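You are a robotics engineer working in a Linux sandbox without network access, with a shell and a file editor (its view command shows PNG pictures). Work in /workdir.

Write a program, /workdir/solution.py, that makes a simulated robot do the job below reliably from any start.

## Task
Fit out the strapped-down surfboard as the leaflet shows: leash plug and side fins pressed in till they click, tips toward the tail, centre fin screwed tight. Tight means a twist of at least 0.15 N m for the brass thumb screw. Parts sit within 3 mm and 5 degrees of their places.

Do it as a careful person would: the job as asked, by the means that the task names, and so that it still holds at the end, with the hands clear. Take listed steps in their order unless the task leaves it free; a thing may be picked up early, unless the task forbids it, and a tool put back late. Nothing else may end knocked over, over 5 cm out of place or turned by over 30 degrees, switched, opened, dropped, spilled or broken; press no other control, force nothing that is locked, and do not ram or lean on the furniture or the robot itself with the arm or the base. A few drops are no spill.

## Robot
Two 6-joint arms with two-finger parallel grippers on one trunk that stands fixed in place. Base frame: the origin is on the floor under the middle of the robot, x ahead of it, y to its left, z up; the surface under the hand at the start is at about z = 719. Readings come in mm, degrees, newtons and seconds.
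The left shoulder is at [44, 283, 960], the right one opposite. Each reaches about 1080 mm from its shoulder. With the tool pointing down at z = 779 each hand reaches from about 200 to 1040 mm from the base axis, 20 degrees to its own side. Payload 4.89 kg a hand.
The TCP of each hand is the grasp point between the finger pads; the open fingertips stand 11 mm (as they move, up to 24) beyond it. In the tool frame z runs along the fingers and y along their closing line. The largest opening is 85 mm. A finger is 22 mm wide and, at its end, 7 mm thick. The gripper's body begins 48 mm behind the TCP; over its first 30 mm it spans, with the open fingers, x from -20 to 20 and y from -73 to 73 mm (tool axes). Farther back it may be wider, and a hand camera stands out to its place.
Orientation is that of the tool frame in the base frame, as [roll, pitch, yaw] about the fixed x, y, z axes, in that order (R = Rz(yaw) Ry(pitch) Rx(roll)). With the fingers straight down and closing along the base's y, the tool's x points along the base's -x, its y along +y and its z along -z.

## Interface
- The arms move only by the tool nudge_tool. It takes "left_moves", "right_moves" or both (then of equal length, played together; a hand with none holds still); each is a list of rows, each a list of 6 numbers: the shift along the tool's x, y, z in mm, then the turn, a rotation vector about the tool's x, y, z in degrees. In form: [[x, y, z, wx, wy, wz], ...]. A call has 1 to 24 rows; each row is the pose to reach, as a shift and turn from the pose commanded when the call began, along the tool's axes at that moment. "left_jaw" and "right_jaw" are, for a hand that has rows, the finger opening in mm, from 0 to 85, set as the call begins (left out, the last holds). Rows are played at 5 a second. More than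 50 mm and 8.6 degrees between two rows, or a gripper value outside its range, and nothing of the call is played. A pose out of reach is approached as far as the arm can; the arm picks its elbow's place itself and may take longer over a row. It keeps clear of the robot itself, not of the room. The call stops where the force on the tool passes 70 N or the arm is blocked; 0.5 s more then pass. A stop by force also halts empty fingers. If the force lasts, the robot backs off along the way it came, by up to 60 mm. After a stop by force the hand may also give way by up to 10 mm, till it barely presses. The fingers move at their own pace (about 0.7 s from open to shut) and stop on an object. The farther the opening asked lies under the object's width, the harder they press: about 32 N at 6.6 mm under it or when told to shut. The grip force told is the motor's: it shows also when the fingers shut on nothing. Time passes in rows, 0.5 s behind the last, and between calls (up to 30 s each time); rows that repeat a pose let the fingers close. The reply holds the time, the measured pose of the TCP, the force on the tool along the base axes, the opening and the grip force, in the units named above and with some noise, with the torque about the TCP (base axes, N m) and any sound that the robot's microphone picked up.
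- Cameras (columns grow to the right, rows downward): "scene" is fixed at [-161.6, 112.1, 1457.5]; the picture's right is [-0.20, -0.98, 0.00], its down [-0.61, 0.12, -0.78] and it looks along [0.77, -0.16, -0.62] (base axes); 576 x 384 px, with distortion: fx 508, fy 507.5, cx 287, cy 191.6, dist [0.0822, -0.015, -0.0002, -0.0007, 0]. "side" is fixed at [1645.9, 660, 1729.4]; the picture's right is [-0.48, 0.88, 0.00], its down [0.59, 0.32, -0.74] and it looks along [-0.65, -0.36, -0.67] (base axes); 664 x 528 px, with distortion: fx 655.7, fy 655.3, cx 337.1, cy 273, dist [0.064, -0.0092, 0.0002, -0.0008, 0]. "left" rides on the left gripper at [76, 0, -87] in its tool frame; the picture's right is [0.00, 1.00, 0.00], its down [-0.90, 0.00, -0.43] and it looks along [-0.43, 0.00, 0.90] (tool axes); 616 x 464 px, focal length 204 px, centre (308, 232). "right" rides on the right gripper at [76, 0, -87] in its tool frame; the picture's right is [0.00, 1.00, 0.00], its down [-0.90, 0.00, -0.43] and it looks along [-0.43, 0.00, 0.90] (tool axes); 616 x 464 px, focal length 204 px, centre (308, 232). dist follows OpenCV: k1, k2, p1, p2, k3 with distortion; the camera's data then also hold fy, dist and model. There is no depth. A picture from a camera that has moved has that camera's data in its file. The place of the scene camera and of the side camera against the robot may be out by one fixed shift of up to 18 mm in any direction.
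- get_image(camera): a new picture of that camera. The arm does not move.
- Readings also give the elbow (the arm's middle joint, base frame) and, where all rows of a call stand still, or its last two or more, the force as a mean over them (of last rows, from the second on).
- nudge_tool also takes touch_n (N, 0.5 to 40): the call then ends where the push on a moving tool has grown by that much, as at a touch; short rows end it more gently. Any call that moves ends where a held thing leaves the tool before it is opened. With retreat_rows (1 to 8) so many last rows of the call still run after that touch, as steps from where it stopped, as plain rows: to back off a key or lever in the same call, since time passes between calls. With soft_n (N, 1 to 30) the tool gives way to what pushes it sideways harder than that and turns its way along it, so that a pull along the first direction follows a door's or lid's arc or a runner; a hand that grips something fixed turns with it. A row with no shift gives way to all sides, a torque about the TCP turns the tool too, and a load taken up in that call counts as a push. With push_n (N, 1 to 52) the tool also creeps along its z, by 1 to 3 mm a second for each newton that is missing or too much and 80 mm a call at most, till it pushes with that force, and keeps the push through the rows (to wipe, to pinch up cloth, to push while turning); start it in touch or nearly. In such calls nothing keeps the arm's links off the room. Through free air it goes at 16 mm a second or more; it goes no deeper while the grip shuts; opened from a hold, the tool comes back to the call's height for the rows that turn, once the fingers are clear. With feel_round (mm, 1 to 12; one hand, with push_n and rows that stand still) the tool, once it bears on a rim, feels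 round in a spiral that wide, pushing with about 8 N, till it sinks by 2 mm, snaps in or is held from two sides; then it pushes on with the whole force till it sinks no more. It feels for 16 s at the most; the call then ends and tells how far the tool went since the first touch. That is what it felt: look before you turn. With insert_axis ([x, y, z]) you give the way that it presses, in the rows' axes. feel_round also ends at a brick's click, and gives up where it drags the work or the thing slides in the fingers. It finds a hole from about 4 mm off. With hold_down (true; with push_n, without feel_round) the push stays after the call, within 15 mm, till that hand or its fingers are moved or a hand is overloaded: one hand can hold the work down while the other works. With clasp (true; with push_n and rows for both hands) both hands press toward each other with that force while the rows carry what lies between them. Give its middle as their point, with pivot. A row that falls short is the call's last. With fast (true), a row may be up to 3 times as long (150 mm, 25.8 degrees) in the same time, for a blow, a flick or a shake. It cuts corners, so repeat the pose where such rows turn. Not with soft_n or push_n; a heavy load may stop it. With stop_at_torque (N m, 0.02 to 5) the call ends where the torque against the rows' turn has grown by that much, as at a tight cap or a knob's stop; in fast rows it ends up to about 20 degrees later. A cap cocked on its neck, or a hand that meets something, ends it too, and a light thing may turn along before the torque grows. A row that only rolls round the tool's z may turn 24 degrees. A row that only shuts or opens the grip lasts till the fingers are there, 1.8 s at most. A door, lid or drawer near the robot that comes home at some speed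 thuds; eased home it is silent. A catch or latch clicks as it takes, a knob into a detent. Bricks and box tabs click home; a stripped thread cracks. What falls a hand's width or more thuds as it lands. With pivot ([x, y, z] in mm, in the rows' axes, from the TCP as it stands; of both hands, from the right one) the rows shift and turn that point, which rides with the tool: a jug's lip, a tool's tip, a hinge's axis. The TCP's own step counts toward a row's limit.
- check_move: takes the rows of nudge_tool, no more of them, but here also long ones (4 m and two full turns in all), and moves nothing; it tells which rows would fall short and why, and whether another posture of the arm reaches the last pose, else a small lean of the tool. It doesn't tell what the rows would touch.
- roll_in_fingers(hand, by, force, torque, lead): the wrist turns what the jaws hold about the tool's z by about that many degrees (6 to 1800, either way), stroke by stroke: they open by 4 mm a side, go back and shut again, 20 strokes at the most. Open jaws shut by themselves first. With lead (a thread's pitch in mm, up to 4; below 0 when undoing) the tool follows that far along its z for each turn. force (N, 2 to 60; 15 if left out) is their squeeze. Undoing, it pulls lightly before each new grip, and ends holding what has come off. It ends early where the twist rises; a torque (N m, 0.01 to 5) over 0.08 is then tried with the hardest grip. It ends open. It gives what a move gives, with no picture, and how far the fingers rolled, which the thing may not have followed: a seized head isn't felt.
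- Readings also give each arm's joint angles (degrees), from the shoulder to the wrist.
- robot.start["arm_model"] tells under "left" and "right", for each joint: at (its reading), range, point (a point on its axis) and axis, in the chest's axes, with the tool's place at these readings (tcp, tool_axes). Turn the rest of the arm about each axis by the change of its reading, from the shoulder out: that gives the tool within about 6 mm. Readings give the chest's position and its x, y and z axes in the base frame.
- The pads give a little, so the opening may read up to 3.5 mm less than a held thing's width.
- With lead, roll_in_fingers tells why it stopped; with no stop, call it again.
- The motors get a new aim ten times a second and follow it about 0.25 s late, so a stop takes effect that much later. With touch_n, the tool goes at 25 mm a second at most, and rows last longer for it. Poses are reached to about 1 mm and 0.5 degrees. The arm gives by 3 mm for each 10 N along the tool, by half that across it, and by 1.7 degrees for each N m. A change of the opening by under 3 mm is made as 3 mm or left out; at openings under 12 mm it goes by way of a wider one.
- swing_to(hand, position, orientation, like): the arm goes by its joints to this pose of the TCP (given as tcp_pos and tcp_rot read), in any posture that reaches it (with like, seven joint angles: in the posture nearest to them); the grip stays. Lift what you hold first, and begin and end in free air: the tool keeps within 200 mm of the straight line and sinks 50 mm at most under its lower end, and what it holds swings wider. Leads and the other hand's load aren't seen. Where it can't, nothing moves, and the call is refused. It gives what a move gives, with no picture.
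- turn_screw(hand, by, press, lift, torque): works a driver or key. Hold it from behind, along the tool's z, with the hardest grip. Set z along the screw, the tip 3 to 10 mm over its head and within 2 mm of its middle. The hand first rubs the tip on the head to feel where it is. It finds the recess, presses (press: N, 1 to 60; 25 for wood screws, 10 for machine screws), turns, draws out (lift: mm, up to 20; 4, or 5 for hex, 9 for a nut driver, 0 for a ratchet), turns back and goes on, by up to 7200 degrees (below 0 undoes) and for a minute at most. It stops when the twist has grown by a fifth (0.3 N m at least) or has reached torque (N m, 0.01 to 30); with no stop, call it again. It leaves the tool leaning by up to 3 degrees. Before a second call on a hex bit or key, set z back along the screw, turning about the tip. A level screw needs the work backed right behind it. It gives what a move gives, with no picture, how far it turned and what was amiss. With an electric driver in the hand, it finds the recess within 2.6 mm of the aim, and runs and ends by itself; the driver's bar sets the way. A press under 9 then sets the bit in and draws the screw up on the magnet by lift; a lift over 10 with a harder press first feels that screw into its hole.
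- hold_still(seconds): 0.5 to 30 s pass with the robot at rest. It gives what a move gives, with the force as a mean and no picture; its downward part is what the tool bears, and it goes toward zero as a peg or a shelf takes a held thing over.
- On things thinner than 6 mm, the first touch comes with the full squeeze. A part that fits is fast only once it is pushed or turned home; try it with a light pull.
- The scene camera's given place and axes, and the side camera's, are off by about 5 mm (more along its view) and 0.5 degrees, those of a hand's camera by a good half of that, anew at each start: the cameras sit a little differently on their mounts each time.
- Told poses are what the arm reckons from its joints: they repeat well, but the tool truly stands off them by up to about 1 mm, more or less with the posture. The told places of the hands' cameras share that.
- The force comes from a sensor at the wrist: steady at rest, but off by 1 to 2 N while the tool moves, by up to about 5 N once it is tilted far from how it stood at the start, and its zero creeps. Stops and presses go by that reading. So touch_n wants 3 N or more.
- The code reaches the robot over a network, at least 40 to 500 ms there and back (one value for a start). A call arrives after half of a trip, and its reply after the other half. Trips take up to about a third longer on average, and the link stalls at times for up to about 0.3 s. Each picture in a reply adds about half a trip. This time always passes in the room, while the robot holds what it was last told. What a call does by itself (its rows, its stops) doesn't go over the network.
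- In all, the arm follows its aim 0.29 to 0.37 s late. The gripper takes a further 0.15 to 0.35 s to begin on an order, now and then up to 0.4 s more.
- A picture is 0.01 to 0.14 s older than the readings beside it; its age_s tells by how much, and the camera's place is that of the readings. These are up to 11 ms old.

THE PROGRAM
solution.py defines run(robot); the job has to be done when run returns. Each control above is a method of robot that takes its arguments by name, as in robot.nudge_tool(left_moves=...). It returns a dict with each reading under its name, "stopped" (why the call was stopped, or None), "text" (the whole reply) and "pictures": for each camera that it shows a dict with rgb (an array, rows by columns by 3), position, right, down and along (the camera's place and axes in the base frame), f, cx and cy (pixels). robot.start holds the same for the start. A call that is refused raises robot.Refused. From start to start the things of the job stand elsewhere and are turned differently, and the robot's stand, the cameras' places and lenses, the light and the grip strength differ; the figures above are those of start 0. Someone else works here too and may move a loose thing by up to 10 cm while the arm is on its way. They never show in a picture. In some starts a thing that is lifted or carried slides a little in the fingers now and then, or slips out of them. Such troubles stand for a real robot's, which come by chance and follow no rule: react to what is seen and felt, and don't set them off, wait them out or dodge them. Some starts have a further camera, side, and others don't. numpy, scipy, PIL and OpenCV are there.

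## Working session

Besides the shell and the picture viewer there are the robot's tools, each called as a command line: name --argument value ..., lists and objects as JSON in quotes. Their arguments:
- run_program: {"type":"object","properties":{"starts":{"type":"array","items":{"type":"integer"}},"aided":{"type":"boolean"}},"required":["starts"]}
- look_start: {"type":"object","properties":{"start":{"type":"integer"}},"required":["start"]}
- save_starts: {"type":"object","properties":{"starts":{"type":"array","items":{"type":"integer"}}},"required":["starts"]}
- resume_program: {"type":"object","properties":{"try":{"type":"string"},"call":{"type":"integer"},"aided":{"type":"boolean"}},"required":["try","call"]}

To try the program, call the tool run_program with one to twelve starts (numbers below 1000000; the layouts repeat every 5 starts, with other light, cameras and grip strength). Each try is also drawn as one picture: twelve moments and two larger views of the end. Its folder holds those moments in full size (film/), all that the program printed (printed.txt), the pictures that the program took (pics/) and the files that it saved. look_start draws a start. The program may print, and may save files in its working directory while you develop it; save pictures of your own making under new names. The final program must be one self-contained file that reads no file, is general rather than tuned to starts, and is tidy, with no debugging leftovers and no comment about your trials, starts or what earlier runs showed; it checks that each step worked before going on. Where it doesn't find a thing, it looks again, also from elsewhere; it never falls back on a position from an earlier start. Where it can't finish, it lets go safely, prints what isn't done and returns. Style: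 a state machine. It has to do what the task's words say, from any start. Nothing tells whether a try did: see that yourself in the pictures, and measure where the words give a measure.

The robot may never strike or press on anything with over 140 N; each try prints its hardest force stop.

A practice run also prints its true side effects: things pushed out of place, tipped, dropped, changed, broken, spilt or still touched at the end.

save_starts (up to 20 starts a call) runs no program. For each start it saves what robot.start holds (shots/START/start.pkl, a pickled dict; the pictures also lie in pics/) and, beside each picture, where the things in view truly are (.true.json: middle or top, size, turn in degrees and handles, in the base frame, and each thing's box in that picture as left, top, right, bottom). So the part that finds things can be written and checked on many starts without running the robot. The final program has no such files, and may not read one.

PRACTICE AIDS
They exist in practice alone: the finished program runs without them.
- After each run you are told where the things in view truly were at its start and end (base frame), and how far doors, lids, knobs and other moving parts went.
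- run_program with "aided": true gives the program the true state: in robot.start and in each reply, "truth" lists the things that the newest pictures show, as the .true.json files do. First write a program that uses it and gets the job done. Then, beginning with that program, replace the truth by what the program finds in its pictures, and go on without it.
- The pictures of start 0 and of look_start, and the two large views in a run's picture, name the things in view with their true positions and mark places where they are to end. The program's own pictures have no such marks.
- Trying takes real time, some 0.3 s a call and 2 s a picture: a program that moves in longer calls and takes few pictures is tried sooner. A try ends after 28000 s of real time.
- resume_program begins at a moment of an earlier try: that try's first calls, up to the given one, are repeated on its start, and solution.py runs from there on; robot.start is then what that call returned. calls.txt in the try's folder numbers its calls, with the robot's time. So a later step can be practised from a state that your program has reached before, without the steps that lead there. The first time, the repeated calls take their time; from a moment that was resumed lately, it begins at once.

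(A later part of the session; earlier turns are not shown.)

View /tmp/m_scene.png

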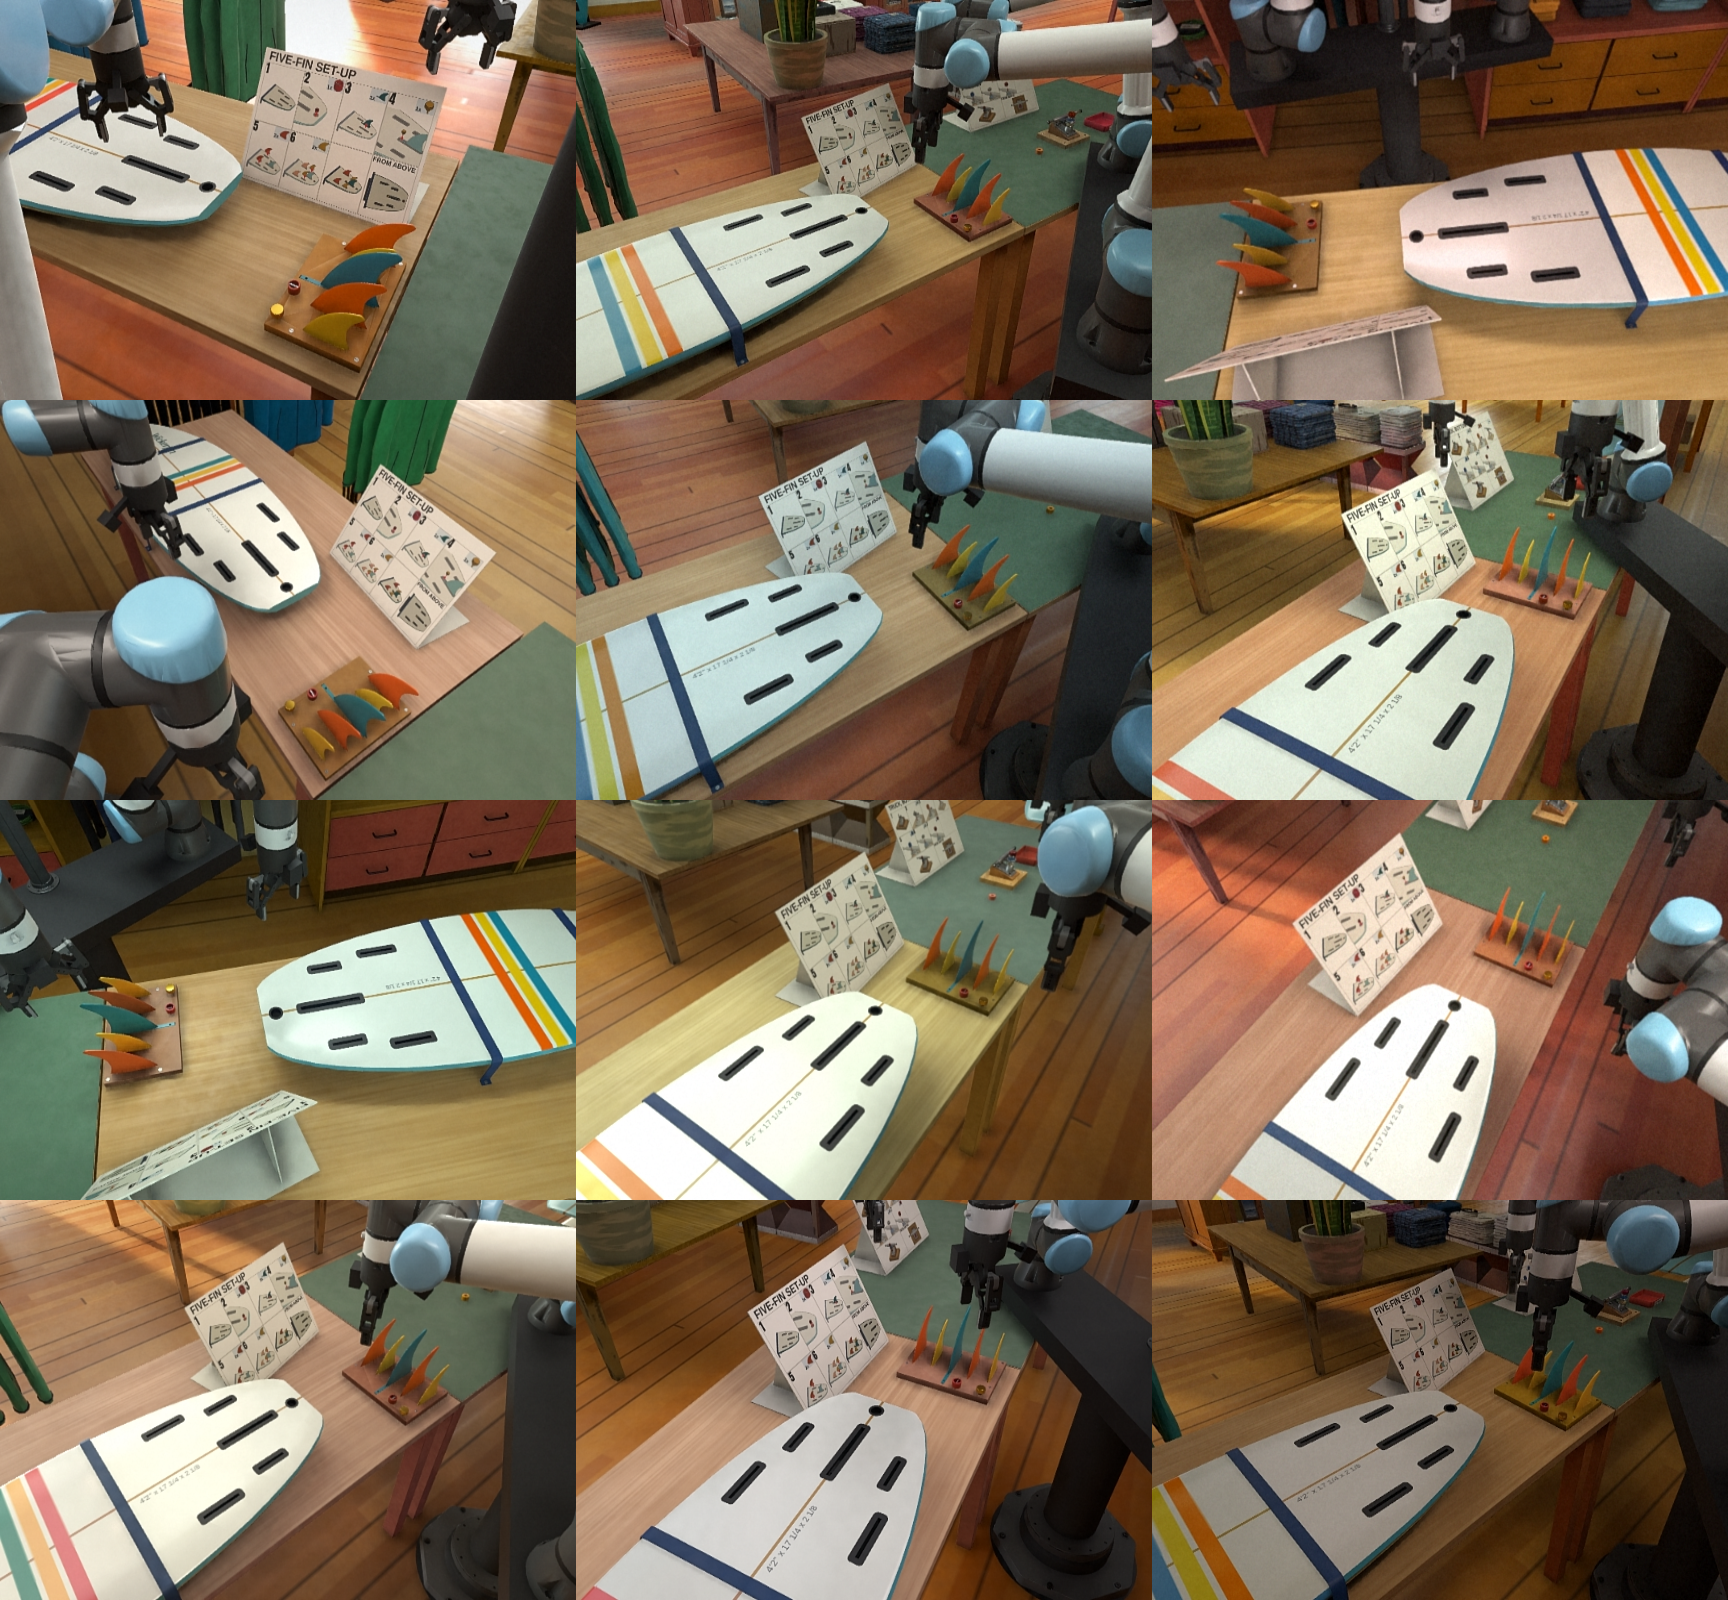

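```bash
mkdir -p /workdir/dev; cd /workdir; cat > dev/lib0.py <<'E'
import numpy as np, cv2, pickle
from scipy.spatial.transform import Rotation as Rot
def down(yaw, lean=0.0, side=0.0):
    return (Rot.from_euler('xyz',[180,0,yaw],degrees=True)*Rot.from_euler('y',lean,degrees=True)*Rot.from_euler('x',side,degrees=True)).as_matrix()
class Hand:
    def __init__(s,robot,name):
        s.robot=robot; s.n=name; s.r=robot.start
    @property
    def p(s): return np.array(s.r[s.n+'_tcp_pos'],float)
    @property
    def R(s): return Rot.from_euler('xyz',s.r[s.n+'_tcp_rot'],degrees=True).as_matrix()
    def nudge(s,rows,jaw=None,**k):
        k[s.n+'_moves']=[[float(v) for v in r] for r in rows]
        if jaw is not None: k[s.n+'_jaw']=jaw
        s.r=s.robot.nudge_tool(**k); return s.r
    def go(s,p,R=None,step=40,ang=8,jaw=None,hold=0,**k):
        R=s.R if R is None else R
        for _ in range(5):
            d=s.R.T@(np.array(p)-s.p); w=Rot.from_matrix(s.R.T@R).as_rotvec(degrees=True)
            n=int(max(1,np.ceil(np.linalg.norm(d)/step),np.ceil(np.linalg.norm(w)/ang)))
            rows=[np.r_[d,w]*min(1,(i+1)/n) for i in range(min(n+hold,24))]
            s.nudge(rows,jaw,**k)
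            if s.r['stopped']: print('STOP',s.r['stopped'])
            if n<=24 or s.r['stopped']: break
        return s.r
    def show(s,tag=''):
        r=s.r;n=s.n
        print(tag,'t',r['t'],r[n+'_tcp_pos'],r[n+'_tcp_rot'],'F',r[n+'_wrist_force'],'T',r[n+'_wrist_torque'],'w',r[n+'_grip_width'],r[n+'_gripper_force'],r['stopped'])
    def pic(s):
        r=s.robot.get_image(camera=s.n); return r['pictures'][s.n]
def dirv(a): return np.array([np.cos(np.radians(a)),np.sin(np.radians(a)),0])
CAM=np.array([76,0,-87.])
E
cat > dev/e1.py <<'E'
def run(robot):
    L=Hand(robot,'left'); Rr=Hand(robot,'right')
    Rr.go([450,-600,1100]); print(Rr.r['text']); print(Rr.r.keys(), Rr.r['pictures'].keys())
    c=np.array([791,-195,852.]); n=dirv(140); u=dirv(-130)
    L.go([600,100,1050],down(140))
    R=down(140,-40)
    for z in (130,40):
      for a in ((-130,0,130) if z>100 else (130,0,-130)):
        cam=c+n*(200 if z>100 else 215)+u*a+np.array([0,0,z+40])
        L.go(cam-R@CAM,R); L.show('leaf'); L.pic()
    L.go([600,100,1000],down(180))
    L.go([450,-60,930],down(-129)); L.show('rack'); L.pic()
    L.go([440,-10,850],down(-129)); L.show('rack'); L.pic()
    L.go([700,200,900],down(-120)); L.show('board'); L.pic()
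    L.go([700,200,850],down(-120)); L.show('board'); L.pic()
    print(robot.get_image(camera='left')['text'])
E
cat dev/lib0.py dev/e1.py > solution.py
```

```text
(no output)
```

run_program --starts '[0]' --aided true

```text
start 0: the program ran to its end; ended at 25 s after 24 calls; force stops 0; side effects: none; picture: runs/002_start0/film.png
truly, at the start (base frame, mm): teal centre fin middle [439.0, -121.0, 798.0], turned -129.0 degrees; orange side fin middle [386.0, -103.0, 787.0], turned -129.0 degrees; orange side fin middle [510.0, -203.0, 787.0], turned -129.0 degrees; yellow side fin middle [346.0, -68.0, 776.0], turned -129.0 degrees; yellow side fin middle [470.0, -168.0, 776.0], turned -129.0 degrees; brass thumb screw middle [415.0, 11.0, 741.0], turned -129.0 degrees; red leash plug middle [465.0, -30.0, 746.0], turned -133.0 degrees; leaflet middle [791.0, -195.0, 852.0], turned -130.0 degrees
truly, at the end (base frame, mm): teal centre fin middle [439.0, -121.0, 798.0], turned -129.0 degrees; orange side fin middle [386.0, -103.0, 787.0], turned -129.0 degrees; orange side fin middle [510.0, -203.0, 787.0], turned -129.0 degrees; yellow side fin middle [346.0, -68.0, 776.0], turned -129.0 degrees; yellow side fin middle [470.0, -168.0, 776.0], turned -129.0 degrees; brass thumb screw middle [415.0, 11.0, 741.0], turned -129.0 degrees; red leash plug middle [465.0, -30.0, 746.0], turned -133.0 degrees; leaflet middle [791.0, -195.0, 852.0], turned -130.0 degrees
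t: 2.3
left_tcp_pos: [637.0, 219.6, 996.8]
left_tcp_rot: [-180.0, 0.1, 179.9]
left_wrist_force: [-0.2, -0.1, 0.3]
left_wrist_torque: [0.02, -0.03, 0.01]
left_grip_width: 85.2
left_gripper_force: 0.1
left_joint angles: [6.5, 17.1, 0.0, 91.9, 109.1, 90.0, 6.4]
left_elbow: [183.1, 399.0, 1366.0]
right_tcp_pos: [449.3, -600.2, 1100.1]
right_tcp_rot: [179.9, 0.1, -179.7]
right_wrist_force: [0.6, 0.2, 0.1]
right_wrist_torque: [-0.03, 0.1, 0.0]
right_grip_width: 85.2
right_gripper_force: 0.0
right_joint angles: [-43.1, -11.2, 0.0, 106.3, 95.0, 89.9, -43.4]
right_elbow: [4.0, -357.8, 1377.1]
right joints allow a turn about the tool's z of: [210.0, -130.0]
chest position: [-0.0, 0.1, 960.1]
chest axes: [[1.0, -0.0001, 0.0], [0.0001, 1.0, -0.0001], [0.0, 0.0001, 1.0]]
dict_keys(['stopped', 'text', 't', 'left_tcp_pos', 'left_tcp_rot', 'left_wrist_force', 'left_wrist_torque', 'left_grip_width', 'left_gripper_force', 'left_joint angles', 'left_elbow', 'right_tcp_pos', 'right_tcp_rot', 'right_wrist_force', 'right_wrist_torque', 'right_grip_width', 'right_gripper_force', 'right_joint angles', 'right_elbow', "right joints allow a turn about the tool's z of", 'chest position', 'chest axes', 'truth', 'pictures']) dict_keys([])
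leaf t 6.2 [809.3, -39.3, 1004.5] [179.8, 39.9, 140.0] F [-1.0, 0.3, 0.4] T [0.01, -0.07, 0.08] w 85.2 0.0 None
leaf t 7.9 [724.7, -139.8, 1004.4] [-179.7, 40.4, 140.4] F [-0.3, 0.2, 0.5] T [0.07, 0.03, 0.03] w 85.2 0.1 None
leaf t 9.6 [641.0, -238.8, 1003.9] [179.8, 40.1, 139.5] F [-0.5, 0.0, 0.4] T [0.09, -0.01, 0.08] w 85.2 0.0 None
leaf t 11.1 [629.8, -229.4, 915.0] [-179.8, 39.8, 140.2] F [-0.6, -0.1, 0.7] T [0.11, -0.01, 0.09] w 85.2 0.0 None
leaf t 12.8 [714.1, -130.6, 913.8] [180.0, 40.1, 140.0] F [-0.8, -0.5, 0.4] T [0.15, -0.05, 0.13] w 85.2 0.1 None
leaf t 14.5 [796.8, -30.6, 914.6] [179.9, 40.1, 139.9] F [-1.0, -0.6, 0.7] T [0.15, -0.06, 0.15] w 85.2 0.0 None
rack t 19.1 [448.9, -59.9, 929.8] [179.5, 0.3, -129.1] F [0.1, 0.4, -0.3] T [-0.05, 0.03, 0.01] w 85.2 0.1 None
rack t 20.6 [439.6, -10.5, 850.4] [179.9, -0.4, -129.2] F [0.1, -0.4, 0.6] T [0.05, 0.03, 0.01] w 85.2 0.0 None
board t 23.3 [699.7, 201.6, 899.8] [-179.7, -0.3, -119.8] F [0.1, -0.4, 0.1] T [0.05, 0.01, 0.02] w 85.2 0.2 None
board t 24.6 [699.8, 199.4, 850.1] [179.8, 0.2, -119.8] F [-0.5, -0.2, 0.4] T [0.02, -0.06, 0.01] w 85.2 0.0 None
taken
```

```bash
cd /workdir; ls -R runs/002_start0; cat runs/002_start0/calls.txt | cut -c1-200; cat > dev/mont.py <<'E'
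import sys,cv2,numpy as np
# usage: out cols scale files...
out,cols,sc=sys.argv[1],int(sys.argv[2]),float(sys.argv[3]); fs=sys.argv[4:]
rot='rot' in out
ims=[]
for f in fs:
    im=cv2.imread(f)
    if rot: im=im[::-1,::-1]
    im=cv2.resize(im,(int(616*sc),int(464*sc)),interpolation=cv2.INTER_CUBIC if sc>1 else cv2.INTER_AREA)
    cv2.putText(im,f[-28:],(4,14),0,0.45,(0,255,0),1); ims.append(im)
while len(ims)%cols: ims.append(ims[0]*0)
cv2.imwrite(out,np.vstack([np.hstack(ims[i:i+cols]) for i in range(0,len(ims),cols)]))
E
python3 dev/mont.py /tmp/rot.png 3 1 $(ls runs/002_start0/pics/*left.png | grep -v 000_ | head -6); python3 dev/mont.py /tmp/b.png 2 1.5 $(ls runs/002_start0/pics/*left.png | tail -4)
```

```text
runs/002_start0:
calls.txt
film
film.png
pics
printed.txt
solution.py

runs/002_start0/film:
00_0s.png
01_0s.png
02_6s.png
03_6s.png
04_11s.png
05_11s.png
06_17s.png
07_17s.png
08_23s.png
09_23s.png
10_25s.png
11_25s.png

runs/002_start0/pics:
000_left.json
000_left.png
000_right.json
000_right.png
000_scene.json
000_scene.png
000_side.json
000_side.png
005_left.json
005_left.png
007_left.json
007_left.png
009_left.json
009_left.png
011_left.json
011_left.png
014_left.json
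014_left.png
016_left.json
016_left.png
020_left.json
020_left.png
022_left.json
022_left.png
025_left.json
025_left.png
027_left.json
027_left.png
028_left.json
028_left.png
1 2.3 s nudge_tool
2 4.1 s nudge_tool
3 6.2 s nudge_tool
4 6.3 s get_image
5 7.9 s nudge_tool
6 8.0 s get_image
7 9.6 s nudge_tool
8 9.7 s get_image
9 11.1 s nudge_tool
10 11.2 s get_image
11 12.8 s nudge_tool
12 12.9 s get_image
13 14.5 s nudge_tool
14 14.6 s get_image
15 17.0 s nudge_tool
16 19.1 s nudge_tool
17 19.2 s get_image
18 20.6 s nudge_tool
19 20.7 s get_image
20 23.3 s nudge_tool
21 23.4 s get_image
22 24.6 s nudge_tool
23 24.7 s get_image
24 24.9 s get_image
```

View /tmp/rot.png

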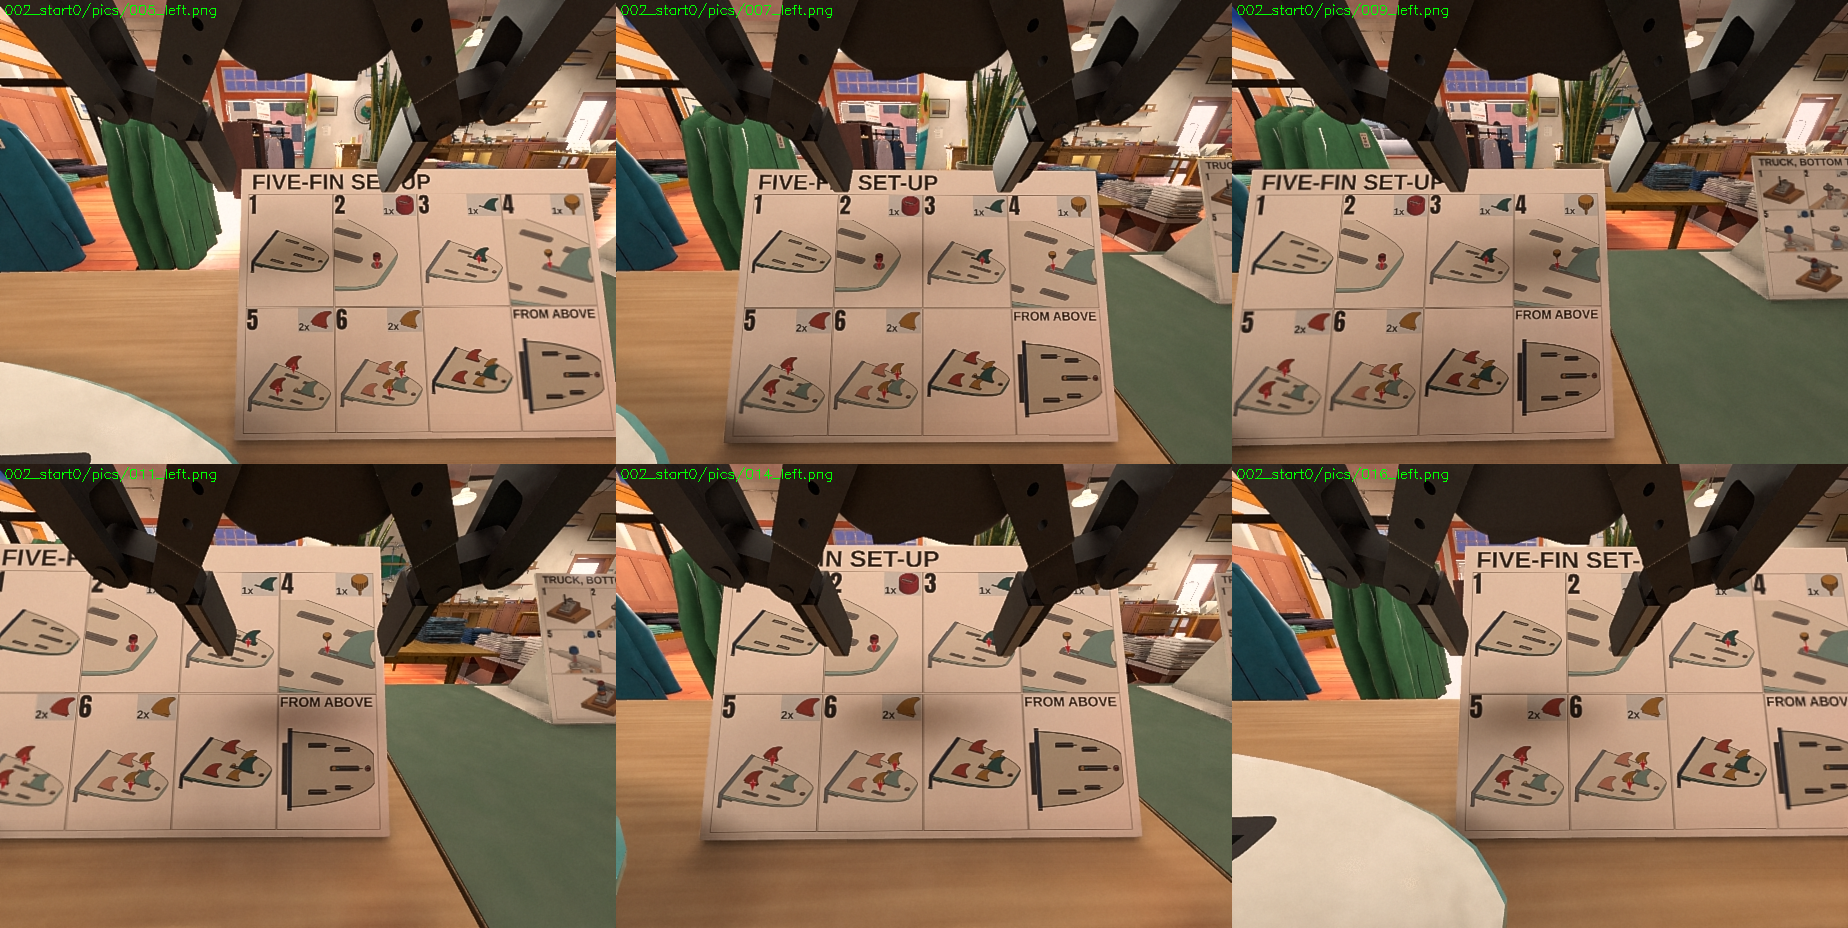

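View /tmp/b.png

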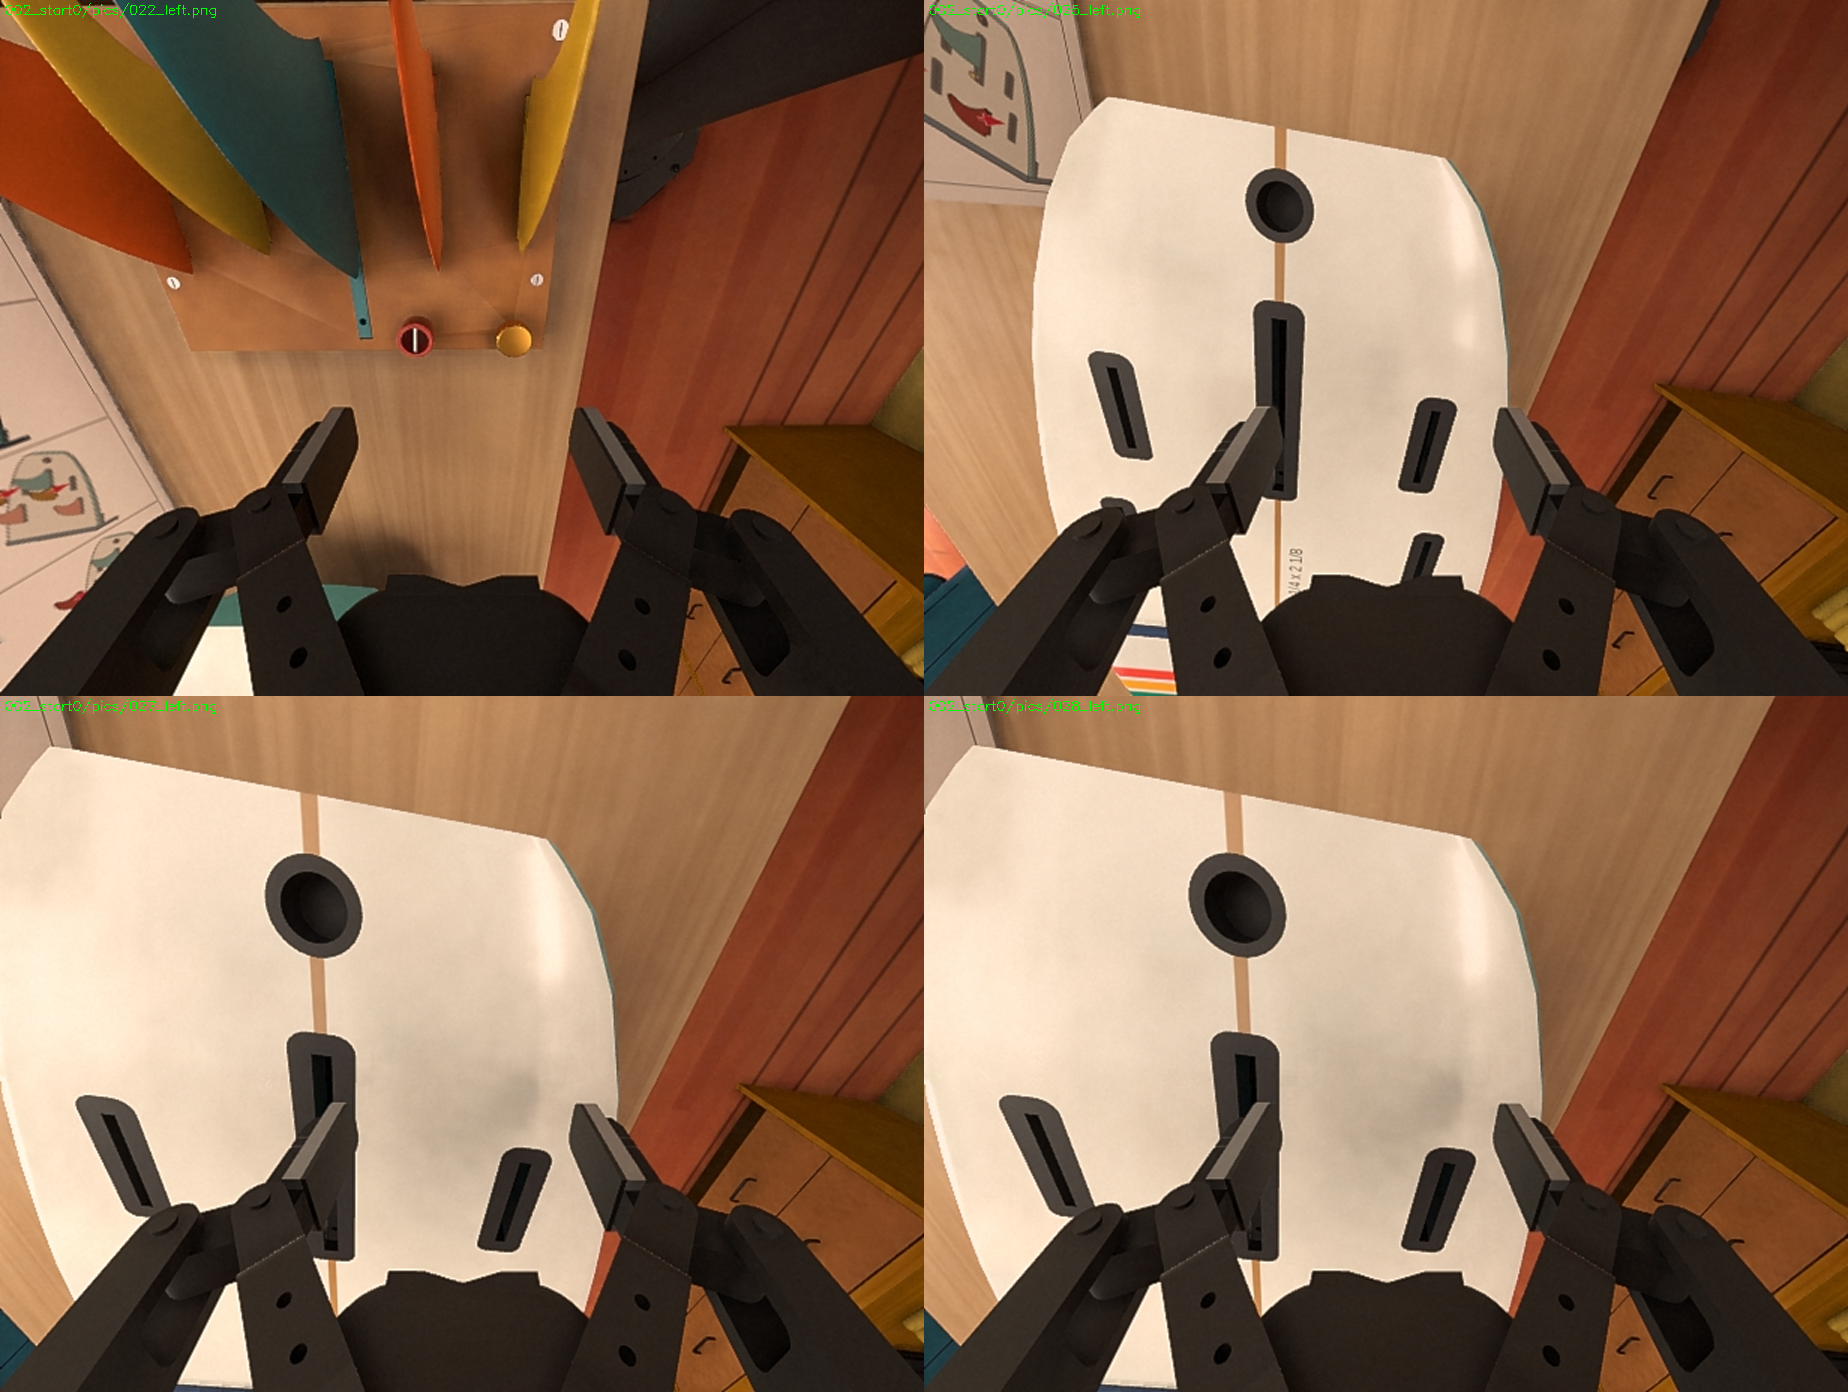

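View /workdir/runs/002_start0/film.png

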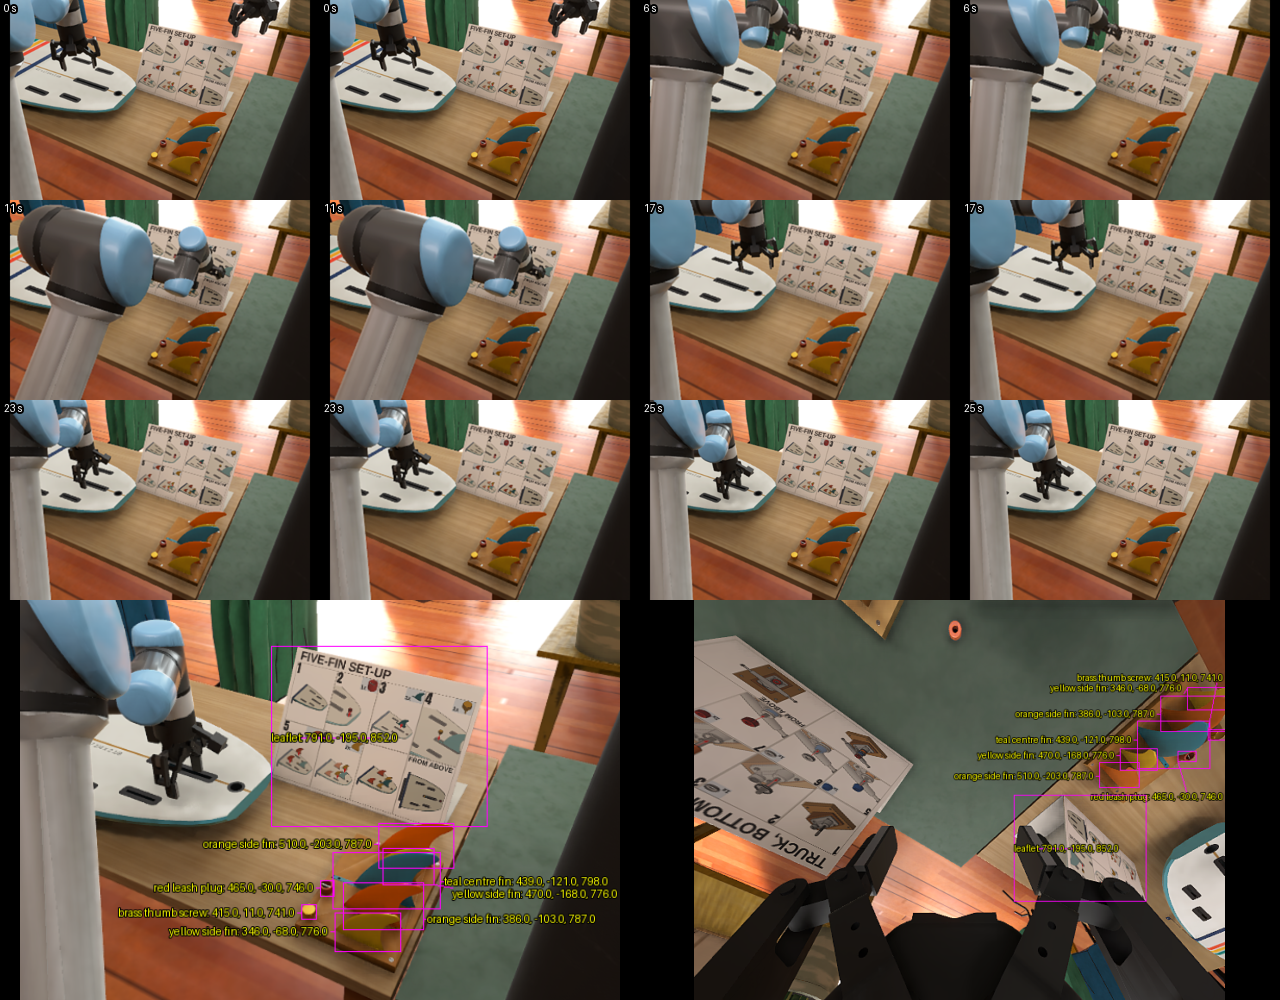

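```bash
cd /workdir; python3 -c "
import cv2,numpy as np
a=cv2.imread('runs/002_start0/pics/011_left.png')[::-1,::-1][90:380,60:400]
cv2.imwrite('/tmp/c.png',cv2.resize(a,None,fx=4.5,fy=4.5,interpolation=cv2.INTER_CUBIC))"
```

```text
(no output)
```

View /tmp/c.png

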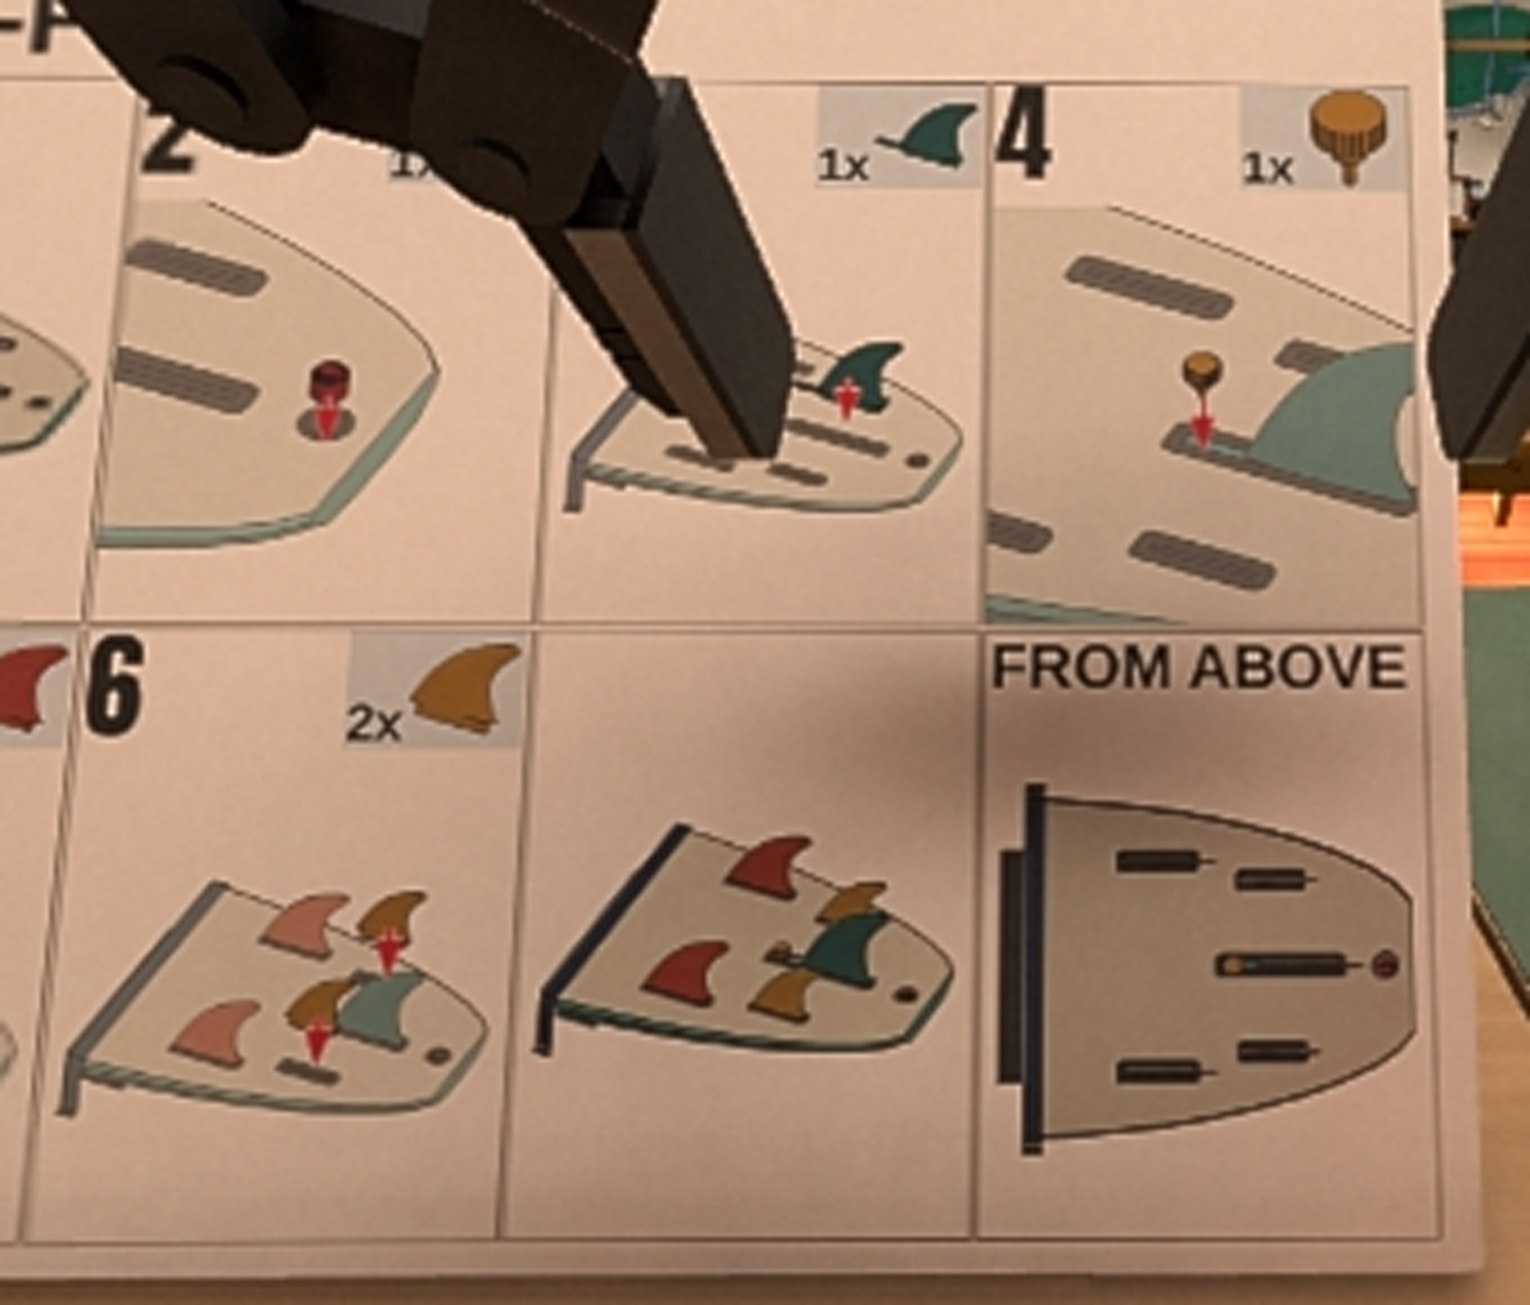

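```bash
cd /workdir; cat >> dev/lib0.py <<'E'
SHOTS=[]
def shot(h,tag,other=None):
    r=h.robot.get_image(camera=h.n); h.r=r
    d=dict(r['pictures'][h.n]); d['tag']=tag; d['hand']=h.n
    d['reading']={k:v for k,v in r.items() if k not in('pictures','text')}
    SHOTS.append(d); return d
def dump(): pickle.dump(SHOTS,open('shots.pkl','wb'))
def aim(h,target,dist,yaw,lean=0,side=0,up=0.25):
    R=down(yaw,lean,side); v=R@(np.array([-0.43,0,0.9])-up*np.array([-0.9,0,-0.43])); v/=np.linalg.norm(v)
    h.go(np.array(target)-v*dist-R@CAM,R,hold=2); h.show('aim')
E
cat > dev/e2.py <<'E'
def run(robot):
    L=Hand(robot,'left'); Rr=Hand(robot,'right')
    Rr.go([450,-600,1100])
    B=np.array([705,195,785.]); u=dirv(-130); v=dirv(-40)
    for yaw in (140,180,-130,-90,-40):
        aim(L,B,290,yaw,up=0.4); shot(L,'board')
    for off in (u*130,u*40,-u*20,u*20+v*90,-u*90+v*110,-u*90-v*110,u*20-v*90):
        aim(L,B+off,135,-130,up=0.47); shot(L,'near')
    L.go([600,100,1000],down(180))
    for off in (u*130,u*40,-u*20):
        aim(L,B+off,135,140,up=0.47); shot(L,'near')
    L.go([600,100,1000],down(140))
    c=np.array([791,-195,852.]); n=dirv(140)
    R=down(140,-30); cam=c+n*150+u*150+np.array([0,0,0])
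    L.go(cam-R@CAM+[0,0,100]+n*40,R); L.go(cam-R@CAM+n*25,R,touch_n=4); L.show(); shot(L,'leaf')
    L.go(cam-R@CAM+[0,0,150]+n*40,R)
    K=np.array([440,-100,770.])
    for yaw in (51,95,141,180,-129):
        aim(L,K,260,yaw,up=0.4); shot(L,'rack')
    aim(L,[440,-10,750],150,180,up=0.47); shot(L,'small')
    aim(L,[440,-10,750],150,141,up=0.47); shot(L,'small')
    dump()
E
cat dev/lib0.py dev/e2.py > solution.py
```

```text
(no output)
```

run_program --starts '[0]' --aided true

```text
start 0: the program crashed; ended at 5 s after 3 calls; force stops 0; side effects: none; picture: runs/003_start0/film.png
truly, at the start (base frame, mm): teal centre fin middle [439.0, -121.0, 798.0], turned -129.0 degrees; orange side fin middle [386.0, -103.0, 787.0], turned -129.0 degrees; orange side fin middle [510.0, -203.0, 787.0], turned -129.0 degrees; yellow side fin middle [346.0, -68.0, 776.0], turned -129.0 degrees; yellow side fin middle [470.0, -168.0, 776.0], turned -129.0 degrees; brass thumb screw middle [415.0, 11.0, 741.0], turned -129.0 degrees; red leash plug middle [465.0, -30.0, 746.0], turned -133.0 degrees; leaflet middle [791.0, -195.0, 852.0], turned -130.0 degrees
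truly, at the end (base frame, mm): teal centre fin middle [439.0, -121.0, 798.0], turned -129.0 degrees; orange side fin middle [386.0, -103.0, 787.0], turned -129.0 degrees; orange side fin middle [510.0, -203.0, 787.0], turned -129.0 degrees; yellow side fin middle [346.0, -68.0, 776.0], turned -129.0 degrees; yellow side fin middle [470.0, -168.0, 776.0], turned -129.0 degrees; brass thumb screw middle [415.0, 11.0, 741.0], turned -129.0 degrees; red leash plug middle [465.0, -30.0, 746.0], turned -133.0 degrees; leaflet middle [791.0, -195.0, 852.0], turned -130.0 degrees
aim t 4.5 [748.5, 159.0, 987.0] [-179.8, 0.0, 140.1] F [-0.1, 0.2, 0.0] T [-0.04, -0.01, 0.01] w 85.2 0.2 None
Traceback (most recent call last):
  File "solution.py", line 48, in run
    aim(L,B,290,yaw,up=0.4); shot(L,'board')
    ~~~^^^^^^^^^^^^^^^^^^^^
  File "solution.py", line 42, in aim
    h.go(np.array(target)-v*dist-R@CAM,R,hold=2); h.show('aim')
    ~~~~^^^^^^^^^^^^^^^^^^^^^^^^^^^^^^^^^^^^^^^^
  File "solution.py", line 19, in go
    d=s.R.T@(np.array(p)-s.p); w=Rot.from_matrix(s.R.T@R).as_rotvec(degrees=True)
      ^^^
  File "solution.py", line 11, in R
    def R(s): return Rot.from_euler('xyz',s.r[s.n+'_tcp_rot'],degrees=True).as_matrix()
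                                          ~~~^^^^^^^^^^^^^^^^
KeyError: 'left_tcp_rot'
```

```bash
cd /workdir; sed -i "s/r=h.robot.get_image(camera=h.n); h.r=r/r=h.robot.get_image(camera=h.n)/; s/d\['reading'\]={k:v for k,v in r.items()/d['truth']=r.get('truth'); d['reading']={k:v for k,v in h.r.items()/" dev/lib0.py; cat dev/lib0.py dev/e2.py > solution.py
```

```text
(no output)
```

run_program --starts '[0]' --aided true

```text
start 0: the program ran to its end; ended at 68 s after 51 calls; force stops 0; side effects: none; picture: runs/004_start0/film.png
truly, at the start (base frame, mm): teal centre fin middle [439.0, -121.0, 798.0], turned -129.0 degrees; orange side fin middle [386.0, -103.0, 787.0], turned -129.0 degrees; orange side fin middle [510.0, -203.0, 787.0], turned -129.0 degrees; yellow side fin middle [346.0, -68.0, 776.0], turned -129.0 degrees; yellow side fin middle [470.0, -168.0, 776.0], turned -129.0 degrees; brass thumb screw middle [415.0, 11.0, 741.0], turned -129.0 degrees; red leash plug middle [465.0, -30.0, 746.0], turned -133.0 degrees; leaflet middle [791.0, -195.0, 852.0], turned -130.0 degrees
truly, at the end (base frame, mm): teal centre fin middle [439.0, -121.0, 798.0], turned -129.0 degrees; orange side fin middle [386.0, -103.0, 787.0], turned -129.0 degrees; orange side fin middle [510.0, -203.0, 787.0], turned -129.0 degrees; yellow side fin middle [346.0, -68.0, 776.0], turned -129.0 degrees; yellow side fin middle [470.0, -168.0, 776.0], turned -129.0 degrees; brass thumb screw middle [415.0, 11.0, 741.0], turned -129.0 degrees; red leash plug middle [465.0, -30.0, 746.0], turned -133.0 degrees; leaflet middle [791.0, -195.0, 852.0], turned -130.0 degrees
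40.1] F [-0.1, -0.2, 0.2] T [0.03, 0.0, 0.01] w 85.2 0.0 None
aim t 6.7 [761.9, 194.5, 987.3] [179.8, 0.1, -179.9] F [0.0, -0.3, -0.3] T [0.03, 0.02, 0.01] w 85.2 0.0 None
aim t 9.3 [741.8, 239.2, 987.7] [-180.0, 0.0, -130.2] F [0.4, -0.4, -0.2] T [0.06, 0.06, 0.01] w 85.2 0.1 None
aim t 11.8 [705.1, 252.1, 987.5] [-180.0, 0.0, -90.1] F [0.1, 0.0, -0.1] T [0.0, 0.01, 0.01] w 85.2 0.0 None
aim t 14.6 [661.2, 231.6, 987.4] [179.9, 0.1, -40.0] F [0.2, -0.5, 0.1] T [0.09, 0.04, 0.02] w 85.2 0.0 None
aim t 18.2 [669.8, 152.8, 832.9] [179.8, 0.1, -129.8] F [0.0, -0.4, 0.1] T [0.05, 0.0, 0.02] w 85.2 0.0 None
aim t 20.1 [727.9, 222.3, 832.8] [180.0, -0.3, -129.8] F [0.1, -0.5, 0.1] T [0.07, 0.0, 0.01] w 85.2 0.0 None
aim t 21.8 [766.2, 267.5, 833.5] [-179.8, 0.1, -130.2] F [-0.2, -0.7, -0.2] T [0.1, -0.02, 0.01] w 85.2 0.0 None
aim t 23.7 [809.2, 179.0, 832.3] [180.0, 0.1, -130.2] F [0.1, 0.2, -0.3] T [-0.04, 0.03, 0.01] w 85.2 0.0 None
aim t 25.6 [895.1, 251.4, 833.2] [179.9, -0.1, -129.7] F [-0.3, -0.5, -0.2] T [0.07, -0.03, 0.01] w 85.2 0.0 None
aim t 28.1 [727.3, 392.0, 832.9] [-179.8, 0.0, -130.2] F [0.4, 0.3, -0.3] T [-0.03, 0.04, 0.01] w 85.2 0.1 None
aim t 30.0 [671.6, 295.2, 832.5] [-179.9, 0.0, -130.2] F [0.0, -0.3, -0.1] T [0.04, 0.02, 0.01] w 85.2 0.0 None
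aim t 34.6 [678.9, 46.1, 832.9] [-179.8, 0.0, 139.9] F [-0.1, -0.2, 0.1] T [0.01, -0.01, 0.01] w 85.2 0.1 None
aim t 36.5 [736.4, 115.8, 832.9] [-179.7, 0.0, 139.9] F [-0.1, 0.0, 0.0] T [-0.01, 0.0, 0.01] w 85.2 0.0 None
aim t 38.1 [775.6, 162.0, 833.1] [179.8, -0.2, 140.3] F [0.0, -0.1, -0.3] T [0.02, -0.01, 0.01] w 85.2 0.1 None
 t 47.9 [644.2, -268.3, 814.5] [179.9, 30.2, 139.8] F [-0.6, -0.1, 0.9] T [0.1, -0.01, 0.07] w 85.2 0.1 None
aim t 53.3 [403.3, -145.3, 943.5] [-179.8, 0.2, 50.8] F [0.1, 0.0, -0.2] T [0.0, 0.01, 0.01] w 85.2 0.0 None
aim t 55.7 [445.4, -158.4, 941.5] [-179.9, 0.1, 95.2] F [-0.6, 0.1, 0.2] T [-0.03, -0.08, 0.01] w 85.2 0.0 None
aim t 58.2 [486.5, -138.2, 943.1] [179.8, 0.0, 140.8] F [-0.3, -0.5, 0.2] T [0.06, -0.05, 0.02] w 85.2 0.0 None
aim t 60.5 [498.8, -99.2, 942.5] [180.0, 0.0, -179.9] F [0.1, -0.5, 0.2] T [0.06, 0.01, 0.01] w 85.2 0.0 None
aim t 63.2 [476.9, -54.2, 942.2] [-179.8, -0.1, -129.1] F [0.0, -0.7, -0.2] T [0.1, 0.01, 0.01] w 85.2 0.0 None
aim t 65.9 [514.7, -10.1, 813.2] [179.7, -0.1, -179.9] F [-0.4, -0.7, 0.2] T [0.1, -0.05, 0.03] w 85.2 0.0 None
aim t 68.2 [498.3, -56.8, 813.4] [-180.0, 0.0, 141.0] F [0.1, 0.0, -0.2] T [0.0, 0.04, 0.01] w 85.2 0.0 None
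```

```bash
cd /workdir; ls runs/004_start0 runs/004_start0/pics | tr '\n' ' '; F=($(ls runs/004_start0/pics/*left.png | grep -v /000_)); python3 dev/mont.py /tmp/a.png 3 1 ${F[@]:0:12};  python3 dev/mont.py /tmp/b.png 3 1 ${F[@]:12:12}
```

```text
runs/004_start0: calls.txt film film.png pics printed.txt shots.pkl solution.py  runs/004_start0/pics: 000_left.json 000_left.png 000_right.json 000_right.png 000_scene.json 000_scene.png 000_side.json 000_side.png 003_left.json 003_left.png 006_left.json 006_left.png 008_left.json 008_left.png 011_left.json 011_left.png 013_left.json 013_left.png 016_left.json 016_left.png 018_left.json 018_left.png 020_left.json 020_left.png 023_left.json 023_left.png 025_left.json 025_left.png 027_left.json 027_left.png 030_left.json 030_left.png 033_left.json 033_left.png 036_left.json 036_left.png 038_left.json 038_left.png 043_left.json 043_left.png 047_left.json 047_left.png 050_left.json 050_left.png 052_left.json 052_left.png 054_left.json 054_left.png 057_left.json 057_left.png 059_left.json 059_left.png 061_left.json 061_left.png 
```

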